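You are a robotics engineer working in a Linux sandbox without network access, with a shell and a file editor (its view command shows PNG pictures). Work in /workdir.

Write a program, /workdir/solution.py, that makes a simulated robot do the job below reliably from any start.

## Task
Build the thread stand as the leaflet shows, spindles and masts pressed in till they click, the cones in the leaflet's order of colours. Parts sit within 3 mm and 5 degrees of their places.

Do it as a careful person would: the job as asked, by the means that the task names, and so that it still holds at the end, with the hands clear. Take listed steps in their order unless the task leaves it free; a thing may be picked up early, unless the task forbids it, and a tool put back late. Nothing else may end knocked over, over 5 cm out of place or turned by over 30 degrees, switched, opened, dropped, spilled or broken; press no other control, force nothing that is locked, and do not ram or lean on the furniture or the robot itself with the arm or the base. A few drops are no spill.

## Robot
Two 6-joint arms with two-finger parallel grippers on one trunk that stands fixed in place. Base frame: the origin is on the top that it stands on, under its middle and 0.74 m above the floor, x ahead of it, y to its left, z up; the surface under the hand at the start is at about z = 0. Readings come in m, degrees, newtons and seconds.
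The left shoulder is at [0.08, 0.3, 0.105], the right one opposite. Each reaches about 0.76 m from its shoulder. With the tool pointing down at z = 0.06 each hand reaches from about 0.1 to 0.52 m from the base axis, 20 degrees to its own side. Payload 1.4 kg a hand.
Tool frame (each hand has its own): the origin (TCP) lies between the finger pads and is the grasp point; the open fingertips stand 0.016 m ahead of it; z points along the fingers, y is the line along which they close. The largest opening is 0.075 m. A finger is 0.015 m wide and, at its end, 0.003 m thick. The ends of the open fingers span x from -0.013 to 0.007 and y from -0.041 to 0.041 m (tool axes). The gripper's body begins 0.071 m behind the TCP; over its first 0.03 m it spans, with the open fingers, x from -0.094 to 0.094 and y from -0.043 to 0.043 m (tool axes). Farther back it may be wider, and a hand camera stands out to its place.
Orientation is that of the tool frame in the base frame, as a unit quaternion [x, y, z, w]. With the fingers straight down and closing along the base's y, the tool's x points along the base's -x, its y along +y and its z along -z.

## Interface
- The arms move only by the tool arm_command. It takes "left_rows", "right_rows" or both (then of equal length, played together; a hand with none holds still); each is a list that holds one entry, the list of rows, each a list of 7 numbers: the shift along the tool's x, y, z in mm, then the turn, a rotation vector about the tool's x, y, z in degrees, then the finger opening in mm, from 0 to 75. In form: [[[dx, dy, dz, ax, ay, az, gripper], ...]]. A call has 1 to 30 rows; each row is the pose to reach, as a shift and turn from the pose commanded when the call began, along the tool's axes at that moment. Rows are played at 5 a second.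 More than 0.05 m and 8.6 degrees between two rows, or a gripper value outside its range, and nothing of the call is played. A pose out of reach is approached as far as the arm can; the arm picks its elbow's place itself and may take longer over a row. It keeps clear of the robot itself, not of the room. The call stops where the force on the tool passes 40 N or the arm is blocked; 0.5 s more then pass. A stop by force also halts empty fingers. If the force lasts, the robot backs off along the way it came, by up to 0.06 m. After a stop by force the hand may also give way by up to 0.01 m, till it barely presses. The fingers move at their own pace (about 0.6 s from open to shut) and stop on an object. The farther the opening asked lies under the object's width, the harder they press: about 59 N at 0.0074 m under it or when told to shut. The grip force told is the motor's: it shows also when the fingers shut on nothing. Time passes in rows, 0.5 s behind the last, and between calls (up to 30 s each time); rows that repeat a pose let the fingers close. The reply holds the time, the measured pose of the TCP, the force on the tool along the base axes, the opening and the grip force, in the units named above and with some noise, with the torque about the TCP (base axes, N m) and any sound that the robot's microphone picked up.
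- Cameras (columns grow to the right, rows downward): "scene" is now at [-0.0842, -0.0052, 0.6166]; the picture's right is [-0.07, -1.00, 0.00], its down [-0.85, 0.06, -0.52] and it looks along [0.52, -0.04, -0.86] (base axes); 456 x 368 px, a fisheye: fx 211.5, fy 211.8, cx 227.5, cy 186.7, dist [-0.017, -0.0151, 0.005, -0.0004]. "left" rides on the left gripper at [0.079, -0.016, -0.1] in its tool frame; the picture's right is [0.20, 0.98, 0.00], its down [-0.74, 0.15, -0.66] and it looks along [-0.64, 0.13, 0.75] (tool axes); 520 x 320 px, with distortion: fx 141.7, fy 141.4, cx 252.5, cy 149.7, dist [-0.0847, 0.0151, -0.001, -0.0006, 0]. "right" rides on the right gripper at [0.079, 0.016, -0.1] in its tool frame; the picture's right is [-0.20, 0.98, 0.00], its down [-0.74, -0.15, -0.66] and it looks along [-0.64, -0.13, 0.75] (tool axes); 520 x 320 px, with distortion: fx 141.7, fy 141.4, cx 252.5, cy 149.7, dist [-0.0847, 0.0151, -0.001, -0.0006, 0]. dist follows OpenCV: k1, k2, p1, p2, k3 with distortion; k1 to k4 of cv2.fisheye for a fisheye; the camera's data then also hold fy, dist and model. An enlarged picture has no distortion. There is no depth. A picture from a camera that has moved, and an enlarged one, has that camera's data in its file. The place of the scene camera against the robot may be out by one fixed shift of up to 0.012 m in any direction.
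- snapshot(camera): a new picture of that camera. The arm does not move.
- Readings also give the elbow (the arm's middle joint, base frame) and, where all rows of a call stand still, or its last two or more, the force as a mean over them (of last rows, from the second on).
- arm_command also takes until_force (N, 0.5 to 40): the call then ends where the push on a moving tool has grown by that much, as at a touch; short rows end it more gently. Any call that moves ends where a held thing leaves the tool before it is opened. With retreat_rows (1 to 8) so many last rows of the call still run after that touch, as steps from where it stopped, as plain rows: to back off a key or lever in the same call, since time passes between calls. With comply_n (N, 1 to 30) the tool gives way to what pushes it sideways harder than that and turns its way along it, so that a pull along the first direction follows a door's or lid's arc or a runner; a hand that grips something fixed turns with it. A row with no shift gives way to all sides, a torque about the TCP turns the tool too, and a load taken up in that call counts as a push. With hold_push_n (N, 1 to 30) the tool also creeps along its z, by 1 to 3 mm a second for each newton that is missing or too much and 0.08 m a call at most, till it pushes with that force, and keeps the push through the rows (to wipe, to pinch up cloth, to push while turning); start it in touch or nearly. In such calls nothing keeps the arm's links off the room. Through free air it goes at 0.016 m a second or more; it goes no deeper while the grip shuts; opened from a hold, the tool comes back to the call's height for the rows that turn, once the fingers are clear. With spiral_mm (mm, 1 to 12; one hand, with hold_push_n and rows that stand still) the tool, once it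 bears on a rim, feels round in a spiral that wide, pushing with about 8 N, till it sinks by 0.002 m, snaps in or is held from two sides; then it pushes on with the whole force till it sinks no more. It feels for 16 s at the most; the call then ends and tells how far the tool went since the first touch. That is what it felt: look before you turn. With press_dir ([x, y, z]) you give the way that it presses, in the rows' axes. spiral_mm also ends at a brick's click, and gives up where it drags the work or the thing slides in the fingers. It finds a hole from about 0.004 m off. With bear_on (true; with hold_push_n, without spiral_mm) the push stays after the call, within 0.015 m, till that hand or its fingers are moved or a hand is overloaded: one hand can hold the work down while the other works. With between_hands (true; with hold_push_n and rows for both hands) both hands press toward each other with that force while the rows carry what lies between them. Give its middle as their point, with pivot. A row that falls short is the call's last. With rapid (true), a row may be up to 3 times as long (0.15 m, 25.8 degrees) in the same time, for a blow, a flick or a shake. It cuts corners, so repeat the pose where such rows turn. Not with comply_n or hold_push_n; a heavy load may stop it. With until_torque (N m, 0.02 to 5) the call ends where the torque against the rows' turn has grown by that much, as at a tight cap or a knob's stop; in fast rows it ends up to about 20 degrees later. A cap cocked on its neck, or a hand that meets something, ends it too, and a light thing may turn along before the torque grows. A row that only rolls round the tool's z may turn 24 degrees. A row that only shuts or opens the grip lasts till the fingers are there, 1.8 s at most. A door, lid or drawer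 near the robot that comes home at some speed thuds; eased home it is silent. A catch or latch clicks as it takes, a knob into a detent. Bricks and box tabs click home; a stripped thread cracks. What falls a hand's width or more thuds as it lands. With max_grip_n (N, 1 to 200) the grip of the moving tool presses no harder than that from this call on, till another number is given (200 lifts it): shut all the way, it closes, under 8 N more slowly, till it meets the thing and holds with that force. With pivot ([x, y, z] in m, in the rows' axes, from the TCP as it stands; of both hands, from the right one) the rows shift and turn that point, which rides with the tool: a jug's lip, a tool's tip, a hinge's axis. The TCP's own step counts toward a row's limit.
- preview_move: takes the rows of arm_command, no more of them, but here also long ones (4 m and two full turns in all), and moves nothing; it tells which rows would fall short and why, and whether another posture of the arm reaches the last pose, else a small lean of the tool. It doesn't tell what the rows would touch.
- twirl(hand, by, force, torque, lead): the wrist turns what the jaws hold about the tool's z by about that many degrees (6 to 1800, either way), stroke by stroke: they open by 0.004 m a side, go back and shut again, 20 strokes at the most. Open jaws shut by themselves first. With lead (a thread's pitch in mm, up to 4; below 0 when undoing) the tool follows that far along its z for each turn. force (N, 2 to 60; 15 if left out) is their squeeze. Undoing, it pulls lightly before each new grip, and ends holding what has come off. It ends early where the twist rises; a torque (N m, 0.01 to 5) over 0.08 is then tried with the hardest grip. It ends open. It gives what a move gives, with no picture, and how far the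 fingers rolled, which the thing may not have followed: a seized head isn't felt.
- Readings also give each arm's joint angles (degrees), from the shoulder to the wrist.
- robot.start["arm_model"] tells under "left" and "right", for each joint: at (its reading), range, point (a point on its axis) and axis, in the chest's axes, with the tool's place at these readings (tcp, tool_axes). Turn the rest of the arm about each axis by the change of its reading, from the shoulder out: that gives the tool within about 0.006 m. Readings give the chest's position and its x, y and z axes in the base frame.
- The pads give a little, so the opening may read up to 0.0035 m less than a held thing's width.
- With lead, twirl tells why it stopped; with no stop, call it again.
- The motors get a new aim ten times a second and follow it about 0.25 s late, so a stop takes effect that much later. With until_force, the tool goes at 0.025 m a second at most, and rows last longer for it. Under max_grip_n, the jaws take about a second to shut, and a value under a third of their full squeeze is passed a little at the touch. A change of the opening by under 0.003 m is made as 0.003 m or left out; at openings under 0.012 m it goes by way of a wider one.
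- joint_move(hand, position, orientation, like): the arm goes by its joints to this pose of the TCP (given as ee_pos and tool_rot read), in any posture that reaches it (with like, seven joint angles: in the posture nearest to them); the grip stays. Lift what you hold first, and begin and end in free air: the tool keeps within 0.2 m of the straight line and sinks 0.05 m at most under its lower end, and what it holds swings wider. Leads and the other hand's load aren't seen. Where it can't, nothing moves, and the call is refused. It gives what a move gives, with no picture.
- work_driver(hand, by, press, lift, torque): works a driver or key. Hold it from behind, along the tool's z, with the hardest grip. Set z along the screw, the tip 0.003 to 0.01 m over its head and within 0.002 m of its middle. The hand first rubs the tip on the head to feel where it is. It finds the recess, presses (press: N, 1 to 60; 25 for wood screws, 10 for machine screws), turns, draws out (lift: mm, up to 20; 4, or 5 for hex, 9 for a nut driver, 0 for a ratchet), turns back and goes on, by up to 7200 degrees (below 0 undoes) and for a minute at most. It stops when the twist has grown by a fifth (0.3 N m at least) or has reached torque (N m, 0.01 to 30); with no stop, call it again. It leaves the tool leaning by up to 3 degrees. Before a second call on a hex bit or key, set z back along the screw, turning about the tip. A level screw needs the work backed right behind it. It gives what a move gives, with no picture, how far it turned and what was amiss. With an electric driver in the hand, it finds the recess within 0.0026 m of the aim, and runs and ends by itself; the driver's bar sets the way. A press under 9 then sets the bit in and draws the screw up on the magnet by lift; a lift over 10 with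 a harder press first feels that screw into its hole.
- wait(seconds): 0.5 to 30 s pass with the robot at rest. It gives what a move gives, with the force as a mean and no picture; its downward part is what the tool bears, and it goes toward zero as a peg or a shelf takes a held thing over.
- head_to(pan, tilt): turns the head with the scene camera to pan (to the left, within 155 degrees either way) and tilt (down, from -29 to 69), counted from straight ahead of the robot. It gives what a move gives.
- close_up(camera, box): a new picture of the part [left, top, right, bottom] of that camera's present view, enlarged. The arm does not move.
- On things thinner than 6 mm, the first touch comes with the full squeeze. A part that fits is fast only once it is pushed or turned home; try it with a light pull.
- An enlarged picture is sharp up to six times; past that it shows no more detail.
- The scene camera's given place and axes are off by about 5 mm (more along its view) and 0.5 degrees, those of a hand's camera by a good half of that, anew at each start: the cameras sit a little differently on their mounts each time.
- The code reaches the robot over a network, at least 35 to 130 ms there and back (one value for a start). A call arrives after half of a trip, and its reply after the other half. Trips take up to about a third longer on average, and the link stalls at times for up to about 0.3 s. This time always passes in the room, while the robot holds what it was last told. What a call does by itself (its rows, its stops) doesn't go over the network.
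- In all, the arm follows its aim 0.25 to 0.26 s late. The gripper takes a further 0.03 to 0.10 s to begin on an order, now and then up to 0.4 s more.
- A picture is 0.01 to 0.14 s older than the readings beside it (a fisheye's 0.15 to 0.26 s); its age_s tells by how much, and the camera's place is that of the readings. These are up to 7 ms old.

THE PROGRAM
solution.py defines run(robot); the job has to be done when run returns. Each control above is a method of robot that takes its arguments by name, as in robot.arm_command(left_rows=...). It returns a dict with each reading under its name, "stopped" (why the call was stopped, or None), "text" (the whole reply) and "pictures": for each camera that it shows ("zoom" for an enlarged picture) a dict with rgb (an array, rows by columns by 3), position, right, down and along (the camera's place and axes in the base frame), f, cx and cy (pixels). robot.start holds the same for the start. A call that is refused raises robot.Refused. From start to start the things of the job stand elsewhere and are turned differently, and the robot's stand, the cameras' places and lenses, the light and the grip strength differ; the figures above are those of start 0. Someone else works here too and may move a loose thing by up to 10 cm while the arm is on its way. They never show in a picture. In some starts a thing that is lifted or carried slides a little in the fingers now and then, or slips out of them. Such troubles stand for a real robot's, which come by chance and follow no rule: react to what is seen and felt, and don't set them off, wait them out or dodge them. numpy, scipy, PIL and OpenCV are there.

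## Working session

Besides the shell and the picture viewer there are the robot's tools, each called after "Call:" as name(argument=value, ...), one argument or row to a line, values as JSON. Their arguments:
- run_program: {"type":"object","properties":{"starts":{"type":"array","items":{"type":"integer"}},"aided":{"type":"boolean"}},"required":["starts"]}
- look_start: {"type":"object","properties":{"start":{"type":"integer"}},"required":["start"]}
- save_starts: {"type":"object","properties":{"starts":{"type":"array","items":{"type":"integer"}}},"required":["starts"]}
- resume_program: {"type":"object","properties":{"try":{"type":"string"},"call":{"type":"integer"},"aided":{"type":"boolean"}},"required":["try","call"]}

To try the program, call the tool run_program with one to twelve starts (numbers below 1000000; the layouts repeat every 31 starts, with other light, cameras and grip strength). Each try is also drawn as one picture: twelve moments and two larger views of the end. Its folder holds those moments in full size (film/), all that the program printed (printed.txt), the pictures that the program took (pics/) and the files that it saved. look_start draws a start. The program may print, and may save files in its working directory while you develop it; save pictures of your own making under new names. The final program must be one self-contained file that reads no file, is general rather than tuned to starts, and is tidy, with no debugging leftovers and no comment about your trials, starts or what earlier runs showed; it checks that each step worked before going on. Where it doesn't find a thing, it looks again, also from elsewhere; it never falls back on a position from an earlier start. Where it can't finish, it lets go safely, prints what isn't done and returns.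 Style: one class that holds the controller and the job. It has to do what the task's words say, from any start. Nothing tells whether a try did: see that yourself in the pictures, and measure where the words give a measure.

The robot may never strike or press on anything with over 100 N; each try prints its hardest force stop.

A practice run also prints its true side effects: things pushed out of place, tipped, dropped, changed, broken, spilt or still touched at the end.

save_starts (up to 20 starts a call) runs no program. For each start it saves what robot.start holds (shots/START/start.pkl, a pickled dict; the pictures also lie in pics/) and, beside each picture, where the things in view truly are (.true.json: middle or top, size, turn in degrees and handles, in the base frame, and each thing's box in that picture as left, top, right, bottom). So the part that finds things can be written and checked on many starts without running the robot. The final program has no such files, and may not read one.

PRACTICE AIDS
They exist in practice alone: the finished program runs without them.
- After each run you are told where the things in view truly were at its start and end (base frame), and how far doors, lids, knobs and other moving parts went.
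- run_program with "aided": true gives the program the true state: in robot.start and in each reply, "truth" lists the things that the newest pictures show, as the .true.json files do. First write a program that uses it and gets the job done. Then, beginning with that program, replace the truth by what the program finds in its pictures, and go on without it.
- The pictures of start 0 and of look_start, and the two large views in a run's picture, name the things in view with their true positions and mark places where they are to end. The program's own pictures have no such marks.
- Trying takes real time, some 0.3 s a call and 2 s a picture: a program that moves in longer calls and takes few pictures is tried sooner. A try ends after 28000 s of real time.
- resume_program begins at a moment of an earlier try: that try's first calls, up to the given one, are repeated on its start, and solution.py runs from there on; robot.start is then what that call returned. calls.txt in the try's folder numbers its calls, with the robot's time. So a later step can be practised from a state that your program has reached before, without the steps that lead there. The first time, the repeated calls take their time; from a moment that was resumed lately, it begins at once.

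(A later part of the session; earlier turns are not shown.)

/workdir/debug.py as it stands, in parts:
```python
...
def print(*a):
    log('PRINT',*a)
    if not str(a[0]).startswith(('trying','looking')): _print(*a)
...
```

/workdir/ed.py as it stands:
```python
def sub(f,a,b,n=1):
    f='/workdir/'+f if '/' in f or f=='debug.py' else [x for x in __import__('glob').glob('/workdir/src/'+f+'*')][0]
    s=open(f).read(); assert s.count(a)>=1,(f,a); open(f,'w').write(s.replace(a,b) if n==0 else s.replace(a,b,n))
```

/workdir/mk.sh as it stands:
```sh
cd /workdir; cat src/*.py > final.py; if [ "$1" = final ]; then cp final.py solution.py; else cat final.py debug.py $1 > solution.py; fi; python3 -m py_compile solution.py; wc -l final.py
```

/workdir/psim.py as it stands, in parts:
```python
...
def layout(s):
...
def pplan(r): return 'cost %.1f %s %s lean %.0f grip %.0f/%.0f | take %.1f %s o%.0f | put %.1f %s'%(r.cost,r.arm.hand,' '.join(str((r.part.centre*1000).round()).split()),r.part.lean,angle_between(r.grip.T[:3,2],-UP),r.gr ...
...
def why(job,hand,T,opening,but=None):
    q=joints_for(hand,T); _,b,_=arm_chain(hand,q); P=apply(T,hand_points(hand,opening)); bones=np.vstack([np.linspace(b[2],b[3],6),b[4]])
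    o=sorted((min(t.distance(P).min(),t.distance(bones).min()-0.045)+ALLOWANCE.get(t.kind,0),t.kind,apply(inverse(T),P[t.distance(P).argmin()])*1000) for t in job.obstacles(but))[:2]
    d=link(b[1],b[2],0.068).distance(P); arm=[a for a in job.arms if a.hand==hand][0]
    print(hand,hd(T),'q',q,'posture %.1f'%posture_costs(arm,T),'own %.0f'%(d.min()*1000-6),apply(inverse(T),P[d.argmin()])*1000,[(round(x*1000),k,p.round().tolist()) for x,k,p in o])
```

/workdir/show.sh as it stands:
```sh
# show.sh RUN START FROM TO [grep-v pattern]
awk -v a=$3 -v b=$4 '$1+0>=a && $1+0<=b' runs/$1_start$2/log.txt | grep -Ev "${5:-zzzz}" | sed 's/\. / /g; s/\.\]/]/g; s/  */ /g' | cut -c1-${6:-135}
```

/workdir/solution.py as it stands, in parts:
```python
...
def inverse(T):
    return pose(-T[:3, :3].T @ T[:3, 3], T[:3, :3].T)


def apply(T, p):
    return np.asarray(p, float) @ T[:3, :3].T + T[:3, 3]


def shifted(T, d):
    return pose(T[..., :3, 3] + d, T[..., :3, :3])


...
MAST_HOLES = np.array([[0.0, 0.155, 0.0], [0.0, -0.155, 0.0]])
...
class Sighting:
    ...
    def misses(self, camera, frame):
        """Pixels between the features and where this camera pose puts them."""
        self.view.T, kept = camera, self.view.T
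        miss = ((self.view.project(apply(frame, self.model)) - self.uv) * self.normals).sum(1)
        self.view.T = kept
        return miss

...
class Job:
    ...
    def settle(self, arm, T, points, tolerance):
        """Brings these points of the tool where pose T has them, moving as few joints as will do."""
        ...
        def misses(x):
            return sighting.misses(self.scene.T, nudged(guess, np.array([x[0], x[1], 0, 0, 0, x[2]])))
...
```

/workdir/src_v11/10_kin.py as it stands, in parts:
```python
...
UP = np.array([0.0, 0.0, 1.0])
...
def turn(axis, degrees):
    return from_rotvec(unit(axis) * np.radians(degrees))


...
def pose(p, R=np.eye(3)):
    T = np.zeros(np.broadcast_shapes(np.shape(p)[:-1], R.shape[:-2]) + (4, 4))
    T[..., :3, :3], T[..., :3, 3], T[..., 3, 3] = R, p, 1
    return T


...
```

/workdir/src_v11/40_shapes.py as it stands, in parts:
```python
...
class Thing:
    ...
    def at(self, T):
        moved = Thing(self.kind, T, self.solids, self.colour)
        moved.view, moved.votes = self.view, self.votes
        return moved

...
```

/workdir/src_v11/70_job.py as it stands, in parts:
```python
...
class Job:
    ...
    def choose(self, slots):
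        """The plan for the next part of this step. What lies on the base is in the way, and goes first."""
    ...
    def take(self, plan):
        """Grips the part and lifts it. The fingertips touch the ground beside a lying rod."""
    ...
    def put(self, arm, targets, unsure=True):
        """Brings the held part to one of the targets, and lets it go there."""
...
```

```bash
cd /workdir && grep -E "===|PRINT|TEXT|EXP" runs/025_start166/log.txt | cut -c1-220; echo; grep -E "===|PRINT|TEXT|EXP" runs/025_start169/log.txt | cut -c1-220; echo; cat runs/023_start190/printed.txt; cat runs/023_start196/printed.txt
```

```text
  59 ===  mast steel -> mast 1 0s cost 3.3 left [ 450. -157. 104.] lean 0 grip 50/128 | take 0.3 p[ 440. -145. 148.] hd -48 tilt 50 open 35 | put 0.9 p[338. 255. 142.] hd -38 tilt 50
 101    TEXT ['heard: snap'] w 0.0091 0.075
 108 ===  mast steel -> mast 2 0s cost 0.9 right [ 492. -155. 104.] lean 1 grip 25/115 | take 0.0 p[ 492. -155. 135.] hd 23 tilt 25 open 35 | put 0.4 p[361. -64. 129.] hd 62 tilt 25
 137    TEXT ['heard: snap'] w 0.0341 0.0097
 144 ===  bar navy -> the guide bar 2s cost 8.0 left [169. 80. 14.] lean 5 grip 35/14 | take 1.7 p[144. 34. 18.] hd -116 tilt 31 open 46 | put 2.4 p[358. 38. 178.] hd -88 tilt 35
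 172 EXP pushed 305.5413982287791
 183 ===  bar navy -> the guide bar 0s cost 6.0 right [359. 90. 171.] lean 1 grip 40/10 | take 1.0 p[361. 29. 176.] hd 93 tilt 39 open 46 | put 0.9 p[358. 29. 174.] hd 92 tilt 40
 379 EXP pushed 272.1438697671103
 380 EXP true_up
 416 EXP end
 422 PRINT the stand is built

  69 ===  mast steel -> mast 1 0s cost 0.9 right [ 436. -365. 104.] lean 1 grip 25/115 | take 0.0 p[ 436. -365. 135.] hd 3 tilt 25 open 35 | put 0.3 p[339. 38. 129.] hd 82 tilt 25
 299    TEXT ['heard: snap'] w 0.0749 0.0099
 309 ===  mast steel -> mast 2 0s cost 0.8 right [ 478. -364. 104.] lean 1 grip 20/115 | take 0.2 p[ 478. -364. 135.] hd -7 tilt 19 open 35 | put 0.4 p[ 348. -272. 129.] hd 42 tilt 20
 340    TEXT ['heard: snap'] w 0.0749 0.0096
 349 ===  bar navy -> the guide bar 1s cost 5.6 left [ 221. -132. 18.] lean 2 grip 35/14 | take 1.1 p[222. -68. 23.] hd -91 tilt 37 open 46 | put 0.6 p[342. -53. 178.] hd -88 tilt 35
 391 EXP pushed 140.493171489444
 400 EXP not astray, forced
 405 ===  bar navy -> the guide bar 0s cost 4.8 left [ 343. -117. 170.] lean 0 grip 35/10 | take 0.6 p[342. -56. 174.] hd -88 tilt 35 open 46 | put 0.6 p[342. -56. 174.] hd -88 tilt 35
 455 EXP pushed 135.7910150805459
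 456 EXP true_up
 476 EXP end
 484 PRINT the stand is built

trying again: the fingers did not close on the spindle
trying again: the fingers did not close on the spindle
the stand is built
trying again: the fingers did not close on the spindle
trying again: the right arm stopped: stopped in row 3 (right hand): the held thing left the tool; the commanded pose is now the measured one
trying again: the fingers did not close on the spindle
trying again: the fingers did not close on the spindle
trying again: a spindle is not where it was
trying again: a spindle is not where it was
trying again: a free place does not go in
trying again: the spindle cannot be put down in this grip
trying again: a holder is not where it was
the stand is built
```

```bash
cd /workdir && sh show.sh 025 169 69 300 "reg |fit mast|settle|AIM" 130 | head -70; echo; sh show.sh 025 166 183 380 "reg |fit bar|fit mast|settle|AIM" 130 | head -60
```

```text
 69 fit holder d [-0.9 -1.8 -0.4] [ 0.4 0.8 -0 ] m 0.41 s 0.84 dr [0 0 0] nv 1 c [ 395.7 -435.6 30.7] lean 0.4 TE [ 1.1 0.1 -0.3] 
 69 === mast steel -> mast 1 0s cost 0.9 right [ 436 -365 104] lean 1 grip 25/115 | take 0.0 p[ 436 -365 135] hd 3 tilt 25 open 35
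 70 travel right p[ 405 -366 203] hd 3 tilt 25 err [ 0.5 -2.8 -2.6] 0.0s
 74 glide [ 411.7 -364.6 186.6] err [-0.2 -0.7 -1.4] F [ 3.4 -0.2 1.7] w 34.9
 75 glide [ 430.3 -363.8 145.7] err [-1.9 1.3 0.9] F [0.6 0.2 0.9] w 34.9
 76 glide [ 435 -363.6 135.4] err [-1.6 0.4 0.2] F [0.1 0.1 1.1] w 34.9
 78 fingers 9.9
 79 glide [ 434.5 -364 135 ] err [-0.1 -0.2 0 ] F [-0.4 0 0.3] w 9.9
 80 glide [ 434.5 -364 175 ] err [ 1.4 -0.5 2.6] F [-1.9 1.1 -2 ] w 9.9
 81 fit rack d [-0.5 1.2 -9.3] [-0.3 0.3 -0.3] m 0.62 s 0.67 dr [0 0 0] nv 1 c [ 351.1 -365.6 23.7] lean 0.4 
 81 hangs False
 82 travel right p[339 37 163] hd 82 tilt 25 err [ 3.3 -0.3 3.5] 0.1s
 90 glide [337.8 34.4 151.7] err [2.1 0.8 4.1] F [1.7 2 2.5] w 9.9
 143 dip [ 1.9 2.5 10.3] -> [ 1.8 2.6 10.2]
 144 glide [338.2 34.6 135.4] err [ 1.4 2.8 20.1] F [-0.5 1.7 7.3] w 9.9
 145 glide [338.2 34.6 153.4] err [0.7 0.6 2.7] F [-3 -3.1 -2.1] w 9.9
 169 dip [0.6 0.1 7.1] -> [ 0.8 -0 3.6]
 170 glide [338.3 34.1 135.7] err [ 0 0.7 10.1] F [3.5 3.5 6.4] w 9.9
 171 glide [338.3 34.1 153.7] err [ 0.9 0.4 -5.1] F [-3.1 -2.2 -6.1] w 9.9
 209 dip [-0.5 -0.3 4.4] -> [-0.3 -0.4 3.7]
 210 glide [337.5 34.7 134.2] err [-0.1 -0.1 11.3] F [3.6 1.2 5.4] w 9.9
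 211 glide [337.5 34.7 169.2] err [2.5 1.5 5.6] F [-2.7 -3.5 -3.6] w 9.9
 218 glide [338.9 34.3 164.9] err [0.7 1.3 3.7] F [0.7 0.4 0.9] w 9.9
 237 dip [1.4 1 5.4] -> [-0.7 -0.9 -4.3]
 238 glide [339.2 34.7 149.5] err [-1.4 -0.6 5.9] F [1.5 2.7 3.3] w 9.9
 239 press [-1.1 -1.6 10.7] F [ 0.3 -0.2 6.3] w 9.9
 240 press [-1.4 -1.8 10.2] F [ 1.4 0.7 10.2] w 9.9
 241 press [-1.2 -2.6 9.7] F [ 0.2 0.8 11.7] w 9.9
 242 press [-2.2 -3.3 9.4] F [ 1 0 15.1] w 9.9
 243 press [-2.9 -4.1 8.5] F [ 0.6 1.2 18.9] w 9.9
 244 press [-4.9 -5.6 6.1] F [ 0 -0.8 21.3] w 9.9
 245 press [-5.7 -6 4.7] F [ 0 -0.2 23.8] w 9.9
 246 press [-5.5 -7.2 1.3] F [ 0.1 0.6 26.9] w 9.9
 247 press [-6.5 -7.5 0.1] F [-0.2 0.9 31 ] w 9.9
 248 press [-7.1 -7.5 -0.4] F [ 0.3 1 34.6] w 9.9
 249 press [-2.2 -0.1 11 ] F [-2.4 -1.6 3.7] w 9.9
 250 glide [339.2 34.7 184.5] err [ 0.5 -0.2 3.9] F [-4 -5 -5] w 9.9
 257 glide [337.8 35.6 164.2] err [ 1 -0.7 -2.3] F [2.5 2.4 1.5] w 9.9
 280 dip [-0 1.9 4.1] -> [ 0.3 1.9 -1.2]
 281 glide [338.2 36 148.2] err [1.1 2.2 7 ] F [3.6 1.9 3.4] w 9.9
 282 glide [338.2 36 183.2] err [0.8 2.2 3.9] F [-2.6 -2.7 -2.6] w 9.9
 289 glide [337.9 33.5 165 ] err [-0.5 0.3 -3.4] F [2.8 2.8 1.3] w 9.9
 295 dip [ 0.7 -0.4 5.2] -> [ 0.8 -0.8 -3.7]
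 296 glide [338.4 34 148 ] err [0.7 0.6 2.2] F [1.6 3.2 1.9] w 9.9
 297 press [ 0.1 -0.7 6.8] F [1 0.5 3.5] w 9.9
 298 press [-0.6 -1.1 1 ] F [1.5 1.5 9.1] w 9.9
 299 TEXT ['heard: snap'] w 0.0749 0.0099
 299 press [-1 -1.9 -4.2] F [ 2.1 1.6 12 ] w 9.9
 300 press [ 0.3 -0.4 -3.2] F [-1.7 -2.8 -1 ] w 9.9

 183 insp mast d [ 0.2 -0.3 0.6] lean 0.6 match 0.66 seen 0.47
 183 insp mast d [0 0 0.3] lean 0.0 match 0.68 seen 0.49
 183 === bar navy -> the guide bar 0s cost 6.0 right [359 90 171] lean 1 grip 40/10 | take 1.0 p[361 29 176] hd 93 tilt 39 open 46
 185 travel right p[364 -19 234] hd 93 tilt 39 err [ 1.6 -0.8 0.8] 0.1s
 189 glide [364.2 -7.3 217.8] err [ 0 -1.2 -0.7] F [-0.6 -1.5 1 ] w 45.8
 190 glide [362.6 21.1 183 ] err [-1.3 -0.2 0.9] F [-0.1 -0.2 2.3] w 45.8
 191 glide [362.2 28.2 174.3] err [-0.2 -1.7 0.6] F [1 0.2 0.5] w 45.8
 193 fingers 21.8
 194 glide [362.4 28.6 213.6] err [ 0.2 -0.2 2.7 -0 -0.2 1 ] F [-2.8 -3.5 -3.8] w 21.7
 195 travel right p[358 30 209] hd 92 tilt 40 err [ 1.8 -0.5 -4.5] 0.0s
 201 pins [ 0.1 -1.6 0 -1.6]
 205 glide [357.2 26.9 197.3] err [ 1.2 0.3 -3.1 0.5 0.2 -2.3] F [2.7 1.1 1.4] w 21.7
 219 dip [-0.2 -2.1 6.1 -0.3 -2.1 4 ] -> [-0.6 -0.4 1.3 -0.1 -0.4 -0.2]
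 220 glide [358.1 27.4 180.9] err [ 1.3 1.9 10.6 1.8 2 4.5] F [3.5 2.5 2.2] w 21.8
 221 glide [358.1 27.4 198.9] err [-0.7 0.8 5.8 -0 0.8 1.5] F [-1.9 -2.4 -2.4] w 21.7
 224 pins [ 0.3 -0.7 0.5 -0.7]
 228 glide [357.2 27.6 197.2] err [-1 1.7 -6.2 0.3 1.7 -4.8] F [0.7 1.3 0.1] w 21.7
 239 dip [ 0.8 -0.8 2.8 -0 -0.8 3.1] -> [ 1.5 -0.5 -1.5 1.1 -0.5 -0.5]
 240 glide [358 28.2 180.8] err [2.9 1.6 6.5 2.5 1.6 3.8] F [1.3 2.6 3.1] w 21.8
 241 glide [358 28.2 198.8] err [0.6 0.4 3.6 0.7 0.4 0.9] F [-2.4 -0.9 -3 ] w 21.7
 244 pins [-0.2 0.3 0.2 0.3]
 248 glide [355.9 28.2 196.7] err [ 0.6 -0.3 -7.4 1.3 -0.3 -3.8] F [ 1.8 1.2 -0.5] w 21.7
 256 dip [-2.3 -0.2 6.6 -1.1 -0.2 3.8] -> [-1.6 0.4 0.8 -0.6 0.5 -0.1]
 257 glide [356.6 28.8 180.5] err [ 0.6 1.7 13 1.3 1.8 7 ] F [0.9 1.8 3.4] w 21.7
 258 glide [356.6 28.8 198.5] err [-0 0.2 6.3 0 0.2 1.9] F [-2 -2.2 -1.9] w 21.7
 261 pins [-0.8 0.8 -0 0.8]
 265 glide [357.3 29.1 196.9] err [-1 1.4 -3.4 0 1.4 -2 ] F [3.3 2 0.6] w 21.7
 272 dip [-1 1 8 0 1 5] -> [ 0.4 2.3 0.1 1.4 2.3 -0.3]
 273 glide [358.1 29.7 180.5] err [ 2.4 2.4 13.6 2.2 2.4 7.3] F [1.7 1.1 2.4] w 21.7
 274 glide [358.1 29.7 198.5] err [0.9 0.4 4.7 0.7 0.4 1 ] F [-2.9 -0.7 -2.2] w 21.7
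 277 pins [-0.3 1.5 0.1 1.5]
 281 glide [356.5 30.5 196.9] err [ 1.4 0.3 -3.3 0.9 0.2 -2.1] F [1 1.1 1 ] w 21.7
 287 dip [-1.2 2.2 6.6 -0.5 2.3 4.1] -> [-0.3 2.4 0.2 0.5 2.4 -0.1]
 288 glide [357.3 31.1 180.4] err [ 2.9 2 13.8 2.3 2 7.6] F [1.6 1.9 3.7] w 21.7
 289 glide [357.3 31.1 198.4] err [1.1 0.7 4.3 0.7 0.7 1.2] F [-1.6 -1.3 -2.4] w 21.7
 292 pins [-0.4 1.8 -0.3 1.8]
 296 glide [356.7 28.9 196.4] err [-2.5 3.2 -4.3 -0.1 3.3 -3 ] F [ 2 2.1 -0.1] w 21.7
 320 dip [-0.6 0.6 10.6 -0.6 0.6 7.1] -> [ 0.1 1.3 -1.3 0.3 1.4 -0.8]
 321 glide [357.7 29.5 179.9] err [ 1.8 2.6 13.2 2.4 2.7 7.1] F [2.3 0.8 3.8] w 21.7
 322 glide [357.7 29.5 197.9] err [-0.3 0.7 3.8 0.5 0.7 1 ] F [-1.8 -1 -1.7] w 21.7
 325 pins [-0.7 1.7 0.2 1.7]
 329 glide [354.8 29.3 196.2] err [ 1.7 0.4 -5.7 0.4 0.3 -3.9] F [ 1.2 1.7 -0.9] w 21.7
 362 dip [-3.1 1.4 6.6 -2.5 1.5 4.7] -> [-2.9 2.4 0.8 -1.2 2.5 0.2]
 363 glide [355.9 30 179.7] err [ 2.5 4.6 15.8 3.6 4.8 7 ] F [1.8 1.7 4.2] w 21.7
 364 glide [355.9 30 197.7] err [-0.1 0.7 3.5 0.4 0.8 0.5] F [-0.4 -0.9 -2.9] w 21.7
 367 pins [0.6 2.5 0.4 2.5]
 371 glide [359.6 31.2 196.1] err [0.4 0.3 0.5 0.9 0.3 0.8] F [3.7 4 0.7] w 21.7
 376 dip [2.1 2.5 5.5 1.9 2.5 4.4] -> [ 2.8 3 -5.9 2.5 3 -3.2]
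 377 glide [360.1 31.5 179.5] err [ 0.7 0.8 -2.9 1 0.8 -2.3] F [2.4 1.7 0.1] w 21.7
 378 glide [360.1 31.5 172 ] err [ 0.2 1 0.3 0.7 1.1 -0.1] F [3.7 1 1.4] w 21.7
 379 glide [360.9 26.6 172 ] err [-1.1 2.7 0.9 -0.2 2.8 -0 ] F [1.8 2.7 1 ] w 21.7
 379 EXP pushed 272.1438697671103
 380 fingers 46.7
 380 EXP true_up
```

```bash
cd /workdir && sh show.sh 025 169 82 172 "zzzz" 150 | head -60; grep -n "" runs/025_start169/calls.txt | sed -n 92,104p | cut -c1-200
```

```text
 82 travel right p[339 37 163] hd 82 tilt 25 err [ 3.3 -0.3 3.5] 0.1s
 83 reg True [-0.1 0.4 0.2] 0
 85 fit mast d [ 1.1 0.6 -0 ] [-0.8 -0.2 0.1] m 0.61 s 0.54 dr [ 0.1 0.2 -0 ] nv 2 c [343.2 39.8 135.6] lean 0.9 
 86 AIM mast 1
 87 reg True [-0 -0.1 -0 ] 0
 89 fit mast d [-0.1 -0.4 -0.2] [-0.4 0.1 0.2] m 0.60 s 0.55 dr [0 0 0] nv 2 c [343.4 40.1 135.4] lean 1.0 
 90 glide [337.8 34.4 151.7] err [2.1 0.8 4.1] F [1.7 2 2.5] w 9.9
 98 settle 8 [-0.9 -1.1 -3.4]
 99 reg True [ 0.2 -0.5 0.6] 0
 101 fit mast d [ 0.3 0.5 -0.6] [ 0.3 -0.2 -0 ] m 0.62 s 0.55 dr [-0 0.1 0 ] nv 2 c [339.6 37.9 124.4] lean 1.5 
 109 settle 8 [-0.9 -1.2 -3.4]
 110 reg True [ 0.5 -0.1 0 ] 0
 112 fit mast d [0 0 0] [0 0 0] m 0.61 s 0.56 dr [0 0 0] nv 2 c [339.7 38 124.5] lean 1.4 
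 120 settle 8 [-1.3 -1.3 -3.4]
 121 reg True [-0 0 -0.1] 0
 123 fit mast d [0 0 0] [0 0 0] m 0.60 s 0.55 dr [0 0 0] nv 2 c [339.6 38.3 124.3] lean 1.3 
 131 settle 8 [-1.5 -1 -3.3]
 132 reg True [-0.1 0.1 -0 ] 0
 134 fit mast d [ 0 -0.1 0.1] [-0.1 0 -0 ] m 0.59 s 0.56 dr [0 0 0] nv 2 c [339.9 38.4 124.3] lean 1.0 
 142 settle 8 [-1.4 -1.9 -3.3]
 143 dip [ 1.9 2.5 10.3] -> [ 1.8 2.6 10.2]
 144 glide [338.2 34.6 135.4] err [ 1.4 2.8 20.1] F [-0.5 1.7 7.3] w 9.9
 145 glide [338.2 34.6 153.4] err [0.7 0.6 2.7] F [-3 -3.1 -2.1] w 9.9
 146 AIM mast 1
 147 reg True [ 0.3 -0.3 -0.3] 0
 149 fit mast d [ 0 -0.2 -0.1] [-0.2 0 -0.1] m 0.59 s 0.55 dr [0 0.1 0 ] nv 2 c [339.4 37.5 124.3] lean 0.5 
 154 settle 5 [-0.3 0 -2.9]
 155 reg True [-0 -0.2 -0.1] 0
 157 fit mast d [-0.1 -0.4 0.4] [-0 -0 0.1] m 0.61 s 0.56 dr [0 0 0] nv 2 c [339.3 37.6 124.2] lean 0.3 
 165 settle 8 [ 0.1 0.7 -1.2]
 166 reg True [ 0 -0.3 -0.5] 0
 168 fit mast d [ 0.3 0.6 -0.6] [-0 -0.1 0 ] m 0.60 s 0.55 dr [0 0.1 0 ] nv 2 c [339.3 37.9 121.1] lean 0.3 
 169 dip [0.6 0.1 7.1] -> [ 0.8 -0 3.6]
 170 glide [338.3 34.1 135.7] err [ 0 0.7 10.1] F [3.5 3.5 6.4] w 9.9
 171 glide [338.3 34.1 153.7] err [ 0.9 0.4 -5.1] F [-3.1 -2.2 -6.1] w 9.9
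 172 AIM mast 1
92:92 116.4 s arm_command
93:93 117.2 s arm_command
94:94 118.0 s arm_command
95:95 118.9 s arm_command
96:96 119.7 s arm_command
97:97 120.5 s arm_command
98:98 121.3 s arm_command
99:99 121.4 s close_up
100:100 121.6 s close_up
101:101 121.7 s close_up
102:102 122.6 s arm_command
103:103 123.4 s arm_command
104:104 124.2 s arm_command
```

```bash
cd /workdir && sh show.sh 025 169 209 300 "reg |press" 150 | head -60; cat src/50_fit.py
```

```text
 209 dip [-0.5 -0.3 4.4] -> [-0.3 -0.4 3.7]
 210 glide [337.5 34.7 134.2] err [-0.1 -0.1 11.3] F [3.6 1.2 5.4] w 9.9
 211 glide [337.5 34.7 169.2] err [2.5 1.5 5.6] F [-2.7 -3.5 -3.6] w 9.9
 213 fit mast d [ 0.1 0.8 -1.7] [0.3 0 0.1] m 0.65 s 0.55 dr [-0.6 -0.1 -0.4] nv 2 c [339.3 38.1 142.8] lean 1.5 
 213 fit mast d [-0 -0.1 2.7] [ 0 -0 -0] m 0.72 s 0.61 dr [0.7 0.1 0.6] nv 2 c [339.5 38.3 130.5] lean 1.5 
 214 AIM mast 1
 217 fit mast d [0.1 0.2 0.3] [ 0.1 -0 0 ] m 0.70 s 0.60 dr [0.1 0.1 0.1] nv 2 c [340.1 38.3 130.8] lean 1.6 
 218 glide [338.9 34.3 164.9] err [0.7 1.3 3.7] F [0.7 0.4 0.9] w 9.9
 226 settle 8 [-0.6 0.6 -0.1]
 229 fit mast d [-0.2 -0.3 -0.4] [-0.1 0.1 -0 ] m 0.73 s 0.60 dr [ 0 0 -0] nv 2 c [340.7 37.3 120.8] lean 0.5 
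 233 settle 4 [-0.3 0.1 0.2]
 236 fit mast d [ 0.1 0.4 -1.1] [0.1 0 0.1] m 0.68 s 0.59 dr [-0 -0 -0] nv 2 c [340 38.2 119.4] lean 0.5 
 237 dip [1.4 1 5.4] -> [-0.7 -0.9 -4.3]
 238 glide [339.2 34.7 149.5] err [-1.4 -0.6 5.9] F [1.5 2.7 3.3] w 9.9
 250 glide [339.2 34.7 184.5] err [ 0.5 -0.2 3.9] F [-4 -5 -5] w 9.9
 252 fit mast d [-0.1 -0.4 1.5] [ 0 0 -0] m 0.70 s 0.59 dr [0.6 0.1 0.5] nv 2 c [339.6 36.6 144.3] lean 0.7 
 252 fit mast d [-0 -0.1 0.1] [-0.1 0 -0.1] m 0.61 s 0.61 dr [-0 0 -0] nv 2 c [339.7 36.7 140.5] lean 0.6 
 253 AIM mast 1
 256 fit mast d [-0.1 -0.5 0.7] [-0.2 0 0.1] m 0.68 s 0.59 dr [0.2 0.2 0.1] nv 2 c [339.4 36.6 145.5] lean 0.6 
 257 glide [337.8 35.6 164.2] err [ 1 -0.7 -2.3] F [2.5 2.4 1.5] w 9.9
 259 settle 2 [ 0.4 -0.1 2.2]
 262 fit mast d [ 0.1 0.4 -0.5] [ 0.1 -0 0 ] m 0.69 s 0.59 dr [ 0 0 -0] nv 2 c [339.7 38.4 118.3] lean 0.4 
 270 settle 8 [0.5 0.8 1.3]
 273 fit mast d [-0 -0.1 -0.7] [-0.1 0 0.1] m 0.72 s 0.60 dr [-0 0.1 -0 ] nv 2 c [338.5 37.7 116.4] lean 0.4 
 276 settle 3 [ 0.1 -0.4 0.5]
 279 fit mast d [ 0 -0 0.3] [ 0 -0 0] m 0.70 s 0.61 dr [0.1 0.1 0 ] nv 2 c [338.5 38.8 118.1] lean 0.7 
 280 dip [-0 1.9 4.1] -> [ 0.3 1.9 -1.2]
 281 glide [338.2 36 148.2] err [1.1 2.2 7 ] F [3.6 1.9 3.4] w 9.9
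 282 glide [338.2 36 183.2] err [0.8 2.2 3.9] F [-2.6 -2.7 -2.6] w 9.9
 284 fit mast d [-0 -0.1 0.1] [ 0.1 -0 -0.1] m 0.68 s 0.59 dr [0.4 0.1 0.3] nv 2 c [338.9 39.5 143 ] lean 1.0 
 284 fit mast d [0.1 0.1 3.2] [ 0 -0 0.3] m 0.68 s 0.59 dr [ 0.6 -0.1 0.6] nv 2 c [339 39.7 142.1] lean 1.1 
 285 AIM mast 1
 288 fit mast d [-0 -0.1 0.9] [-0.1 0 0.1] m 0.67 s 0.60 dr [0.1 0.1 0 ] nv 2 c [339.2 39.6 143.1] lean 1.0 
 289 glide [337.9 33.5 165 ] err [-0.5 0.3 -3.4] F [2.8 2.8 1.3] w 9.9
 291 settle 2 [-0.3 0.2 1.6]
 294 fit mast d [-0 -0.1 -0 ] [-0 0 0] m 0.70 s 0.61 dr [0 0 0] nv 2 c [339.1 37.1 119.2] lean 0.5 
 295 dip [ 0.7 -0.4 5.2] -> [ 0.8 -0.8 -3.7]
 296 glide [338.4 34 148 ] err [0.7 0.6 2.2] F [1.6 3.2 1.9] w 9.9
 299 TEXT ['heard: snap'] w 0.0749 0.0099


# ---------------------------------------------------------------- fitting solids to pictures

THREADS = ('red', 'yellow', 'blue', 'white', 'green')


def above(x, limit, width):
    return np.clip(0.5 + (x - limit) / (2 * width), 0, 1)


def likeness(view, colour):
    """For each pixel, how well it agrees with a colour (0 to 1)."""
    if colour not in view.maps:
        n = np.log((cv2.GaussianBlur(view.rgb.astype(np.float32), (0, 0), 1.0) + 3) / (np.float32(view.white) + 3))
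        a, b, light = n[..., 0] - n[..., 1], n[..., 2] - n[..., 1], n.max(-1)
        tests = {'red': [(a + b, 0.25, 0.1), (a, 0.3, 0.08)],
                 'yellow': [(-a - b, 0.22, 0.08), (a, 0.04, 0.05), (-b, 0.38, 0.08)],
                 'green': [(-a, -0.02, 0.05), (-b, 0.2, 0.08)],
                 'blue': [(a + b, 0.27, 0.06), (b, 0.3, 0.08)],
                 'navy': [(-a - b, -0.33, 0.05), (b - a, 0.22, 0.08)],
                 'white': [(a - b, -0.2, 0.05), (b - a, -0.15, 0.05), (-abs(a + b), -0.15, 0.05), (light, -1.0, 0.1)],
                 'black': [(a - b, -0.22, 0.06), (b - a, -0.17, 0.06), (-abs(a + b), -0.2, 0.06), (-light, 0.85, 0.2)],
                 'wood': [(a, 0.195, 0.025), (-b, 0.2, 0.04), (b, -0.55, 0.05)]}
        view.maps[colour] = np.min([above(*test) for test in tests[colour]], axis=0).astype(np.float32)
    return view.maps[colour]


def before_lens(corners, near=0.02):
    """Points that span what lies before the camera of a convex solid, given in the camera's frame."""
    ahead, behind = corners[corners[:, 2] > near, None], corners[corners[:, 2] <= near]
    cuts = ahead + (behind - ahead) * (ahead[..., 2:] - near) / (ahead - behind)[..., 2:]
    return np.vstack([ahead[:, 0], cuts.reshape(-1, 3)])


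def silhouette(view, things, grow=0.0):
    mask = np.zeros((view.h, view.w), np.uint8)
    for thing in things:
        for solid in thing.solids:
            p = before_lens(apply(inverse(view.T) @ thing.T, solid.corners))
            if len(p):
                uv = p[:, :2] / p[:, 2:] * view.f + view.c
                cv2.fillConvexPoly(mask, cv2.convexHull(np.round(uv * 4).astype(np.int32)), 1, shift=2)
    return cv2.dilate(mask, disc(grow)) if grow else mask


def hidden(view, thing, others):
    """The pixels where the robot or other things may stand before this one."""
    toward = (view.eye - thing.centre) * [1, 1, 0]
    before = [o for o in others if o.kind in SHAPES and o.kind not in ('base', 'rack')
              and (o.centre - thing.centre) @ toward > 0.005 * np.linalg.norm(toward)]
    return silhouette(view, view.cover + before, 0.0012 / max(view.pixel_size(thing.centre), 1e-4))


def painted(thing):
    """The solids that have the thing's colour: a cone's card tube has not."""
    return thing.solids[1:2] if thing.kind == 'cone' else thing.solids


def contour(view, thing, count):
    """Points on the thing's outline in the picture: places in the room, pixels, outward normals."""
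    starts, ends, normals = [], [], []
    for solid in painted(thing):
        P = apply(thing.T, solid.corners)
        uv = view.project(P)
        ring = cv2.convexHull(uv.astype(np.float32), returnPoints=False).ravel()
        side = uv[np.roll(ring, -1)] - uv[ring]
        starts.append(P[ring])
        ends.append(P[np.roll(ring, -1)])
        normals.append(np.c_[side[:, 1], -side[:, 0]])
    starts, ends, normals = np.vstack(starts), np.vstack(ends), np.vstack(normals)
    lengths = np.linalg.norm(normals, axis=1) + 1e-9
    share = np.r_[0, np.cumsum(lengths)]
    at = np.interp((np.arange(count) + 0.5) / count * share[-1], share, np.arange(len(share)))
    k = np.minimum(at.astype(int), len(lengths) - 1)
    P, normals = starts[k] + (at - k)[:, None] * (ends[k] - starts[k]), normals[k] / lengths[k, None]
    uv = view.project(P)
    outer = sample(silhouette(view, [thing]), (uv + 2.2 * normals)[None])[0] < 0.3
    return P[outer], uv[outer], normals[outer]


def evidence(view, thing, uv, normals, step, half, mask):
    """For each outline point and each step along its normal, how much it looks like the thing's edge."""
    offsets = np.arange(-half - 5, half + 6) * step
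    along = np.array([-2, -1, 0, 1, 2])[:, None, None, None] * np.c_[-normals[:, 1], normals[:, 0]][:, None]
    width = max(1.0, 0.0007 / view.pixel_size(thing.centre))
    at = uv[:, None] + offsets[:, None] * normals[:, None] + along * width
    image = cv2.GaussianBlur(view.rgb.astype(np.float32), (0, 0), max(0.6, 0.6 * step))
    rgb = sample(image, at).mean(0)
    change = np.linalg.norm(np.gradient(rgb, axis=1), axis=-1) / min(step, 1.0)
    level = ndimage.uniform_filter1d(rgb.mean(-1), 7, axis=1) + 25
    table = change / (ndimage.maximum_filter1d(change, 7, axis=1) + 0.035 * level)
    if thing.colour != 'steel':
        own = ndimage.uniform_filter1d(sample(likeness(view, thing.colour), at).mean(0), 5, axis=1)
        inside, outside = np.roll(own, 3, axis=1), np.roll(own, -3, axis=1)
        table = 0.55 * table * inside * (1 - 0.6 * outside) + 0.55 * (inside - outside)
    blind = (sample(mask, at[2]) > 0.2) | (at[2] < 1).any(-1) | (at[2] > [view.w - 2, view.h - 2]).any(-1)
    blind = ndimage.maximum_filter1d(blind, 3, axis=1)
    return table[:, 5:-5], ~blind[:, 5:-5]


def motions(shift, turns, axes=np.eye(3), about=None, centre=None):
    """Rows of small motions: shifts (m) along and turns (degrees) round the axes, for `fit`."""
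    rows = np.zeros((6, 6))
    rows[:3, :3], rows[3:, 3:] = (axes * shift).T, (axes * np.radians(turns)).T
    if about is not None:
        rows[3:, :3] = np.cross(rows[3:, 3:], centre - about)
    return rows[abs(rows).sum(1) > 0]


def fit(thing, views, spread, others=(), levels=3):
    """The thing where its outline lies best in the views. `spread` holds the motions of its middle that are
    likely, one deviation each. The result's `match` tells how well it fits, `seen` how much of it shows, and
    `drift` how far off it appears in the view that has `doubts`."""
    random = np.random.default_rng(0)
    masks = [hidden(view, thing, others) for view in views]
    middle = thing.T @ pose(thing.middle)
    spreads = [np.vstack([spread, np.c_[view.doubts, np.zeros((3, 3))]]) for view in views]
    x, half = np.zeros(len(spread) + 3), 36

    def moved(motion):
        return thing.at(nudged(middle, motion) @ pose(-thing.middle))

    for width in (1.0, 0.3, 0.1)[:levels]:
        tables, slopes, shown, weights = [], [], [], []
        for view, mask, likely in zip(views, masks, spreads):
            now = moved(x @ likely)
            P, uv, normals = contour(view, now, 150)
            moves = likely[:, None, :3] + np.cross(likely[:, None, 3:], P - now.centre)
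            slope = ((view.project(P + 0.05 * moves) - uv) * normals).sum(-1) / 0.05
            step = max(0.5, 3 * width * np.linalg.norm(slope, axis=0).max(initial=0) / half)
            table, visible = evidence(view, now, uv, normals, step, half, mask)
            for other in others:
                if other.kind in ('base', 'rack') and thing.colour == 'steel':
                    visible[other.distance(P) < 0] = False
            if visible[:, half].sum() < 6:
                continue
            sector = (np.arctan2(normals[:, 1], normals[:, 0]) / np.pi * 5 + 5).astype(int)
            weight = np.bincount(sector)[sector] ** -0.4
            tables.append(np.where(visible, table, 0.25 if thing.colour == 'steel' else 0.3))
            slopes.append(slope / step)
            shown.append(visible)
            weights.append(weight / weight.sum())
        if not tables:
            return moved(x[:-3] @ spread)
        table, slope, weight = np.vstack(tables), np.hstack(slopes), np.concatenate(weights)
        table[:, [0, -1]] = 0
        rows = np.arange(len(table)) * table.shape[1]
        pool = np.zeros((1, len(x)))
        for size in 1.3 * width * 0.62 ** np.arange(10):
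            steps = random.normal(size=(900, len(x))) * size * (random.random((900, len(x))) < 0.6) * slope.any(1)
            pool = np.vstack([pool, pool[random.integers(len(pool), size=900)] + steps])
            at = np.clip(pool @ slope + half, 0, 2 * half - 1e-3)
            cell, flat = at.astype(int), table.ravel()
            values = flat[rows + cell] * (cell + 1 - at) + flat[rows + cell + 1] * (at - cell)
            order = np.argsort(((x + pool) ** 2).sum(1) / 2 - 60 * values @ weight)
            pool = pool[order[:24]]
        visible = np.vstack(shown)[np.arange(len(table)), np.round(at[order[0]]).astype(int)] * weight
        x = x + pool[0]
    now = moved(x[:-3] @ spread)
    now.drift = x[-3:] @ sum(view.doubts for view in views)
    now.match, now.seen = values[order[0]] @ visible / (visible.sum() + 0.05), visible.sum() / len(views)
    return now
```

```bash
cd /workdir && cat ed.py; ls shots | tr '\n' ' '; cat > t69.py <<'E'
from psim import *
import sys
s=198%31
for c,yaw in (((0.123,-0.096,0.006),0),((0.135,-0.1,0.010),5),((0.10,-0.1,0.006),-5),((0.15,-0.13,0.012),0),((0.15,-0.05,0.012),0)):
    job=layout(s)
    for x in job.slots[:-1]: x.done=True
    bar=[t for t in job.loose if t.kind=='bar'][0]
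    R=turn(UP,yaw); bar=bar.at(pose(np.array(c)-R@bar.middle,R)); job.loose=[bar]
    t=time.process_time()
    try:
        r=job.choose(job.slots[-1:]); print(c,r.put.slot.name,'%.0fs'%(time.process_time()-t),pplan(r)); why(job,r.arm.hand,r.take.T,round(r.take.opening*1000),bar)
    except Hitch as e: print(c,'FAIL',e)
E
OMP_NUM_THREADS=1 python3 t69.py; grep -n "MAT\b\|MAT =" src/30_base.py | head -3
```

```text
def sub(f,a,b,n=1):
    f='/workdir/'+f if '/' in f or f=='debug.py' else [x for x in __import__('glob').glob('/workdir/src/'+f+'*')][0]
    s=open(f).read(); assert s.count(a)>=1,(f,a); open(f,'w').write(s.replace(a,b) if n==0 else s.replace(a,b,n))
0 1 10 11 12 13 14 15 16 17 18 19 2 3 4 6 7 8 9 (0.123, -0.096, 0.006) a free place 7s cost 15.5 left [123. -96. 6.] lean 0 grip 10/16 | take 3.4 p[123. -65. 16.] hd -90 tilt 10 o46 | put 10.5 p[ 245. -119. 34.] hd -90 tilt 10
left p[123. -65. 16.] hd -90 tilt 10 q [-81.  26.  97.  47.  -2.   9.] posture 0.0 own 123 [ 103.  -32. -122.] [(7, 'ground', [5.0, 23.0, 16.0]), (22, 'robot', [5.0, -51.0, -50.0])]
(0.135, -0.1, 0.01) a free place 6s cost 11.3 left [ 135. -100. 10.] lean 0 grip 20/15 | take 0.4 p[135. -97. 19.] hd -85 tilt 20 o46 | put 10.0 p[ 245. -147. 33.] hd -90 tilt 20
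left p[135. -97. 19.] hd -85 tilt 20 q [-79.  24. 100.  36.  -2.   6.] posture 0.0 own 151 [ 103.  -32. -122.] [(11, 'ground', [5.0, 23.0, 16.0]), (30, 'robot', [103.0, -32.0, -88.0])]
(0.1, -0.1, 0.006) a free place 6s cost 15.5 left [ 100. -100. 6.] lean 0 grip 15/16 | take 4.3 p[100. -97. 16.] hd -95 tilt 15 o46 | put 10.4 p[ 245. -147. 34.] hd -90 tilt 15
left p[100. -97. 16.] hd -95 tilt 15 q [-84.  27.  95.  43.  -3.  10.] posture 0.0 own 143 [ 103.  -32. -122.] [(7, 'ground', [5.0, 23.0, 16.0]), (21, 'robot', [92.0, -32.0, -88.0])]
(0.15, -0.13, 0.012) the guide bar 1s cost 6.3 left [ 150. -130. 12.] lean 0 grip 40/14 | take 0.2 p[150. -37. 20.] hd -90 tilt 40 o46 | put 0.8 p[367. -57. 178.] hd -90 tilt 40
left p[150. -37. 20.] hd -90 tilt 40 q [-71.  -0. 136.   5. -12.  15.] posture 0.1 own 97 [ 103.  -32. -122.] [(12, 'ground', [5.0, 23.0, 16.0]), (28, 'ground', [5.0, 28.0, 7.0])]
(0.15, -0.05, 0.012) the guide bar 1s cost 7.5 left [150. -50. 12.] lean 0 grip 40/14 | take 0.4 p[150. 14. 20.] hd -90 tilt 40 o46 | put 2.8 p[367. -86. 178.] hd -90 tilt 40
left p[150. 14. 20.] hd -90 tilt 40 q [-67. -11. 146.   7. -15.  18.] posture 0.2 own 55 [ 103.  -32. -122.] [(12, 'ground', [5.0, 23.0, 16.0]), (16, 'robot', [103.0, -32.0, -111.0])]
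```

```bash
cd /workdir && python3 - <<'E'
from ed import sub
sub('70',"unsure = slot.pressed and (arm.presses > 0 or tries % 3 == 2)","unsure = slot.pressed and (arm.presses > 0 or tries % 3 == 2 or depth < -0.003)")
sub('70',"for _ in range(12):\n            now, gripped","for _ in range(16):\n            now, gripped")
sub('70',"self.settle(arm, bar.T @ inverse(held), apply(held, MAST_HOLES), 0.0006)","beyond = shifted(bar.T, 0.4 * misses.mean(0))\n                self.settle(arm, beyond @ inverse(held), apply(held, MAST_HOLES), 0.0006)")
E
sh mk.sh; python3 -c "import ast;ast.parse(open('solution.py').read())"
```

```text
2464 final.py
```

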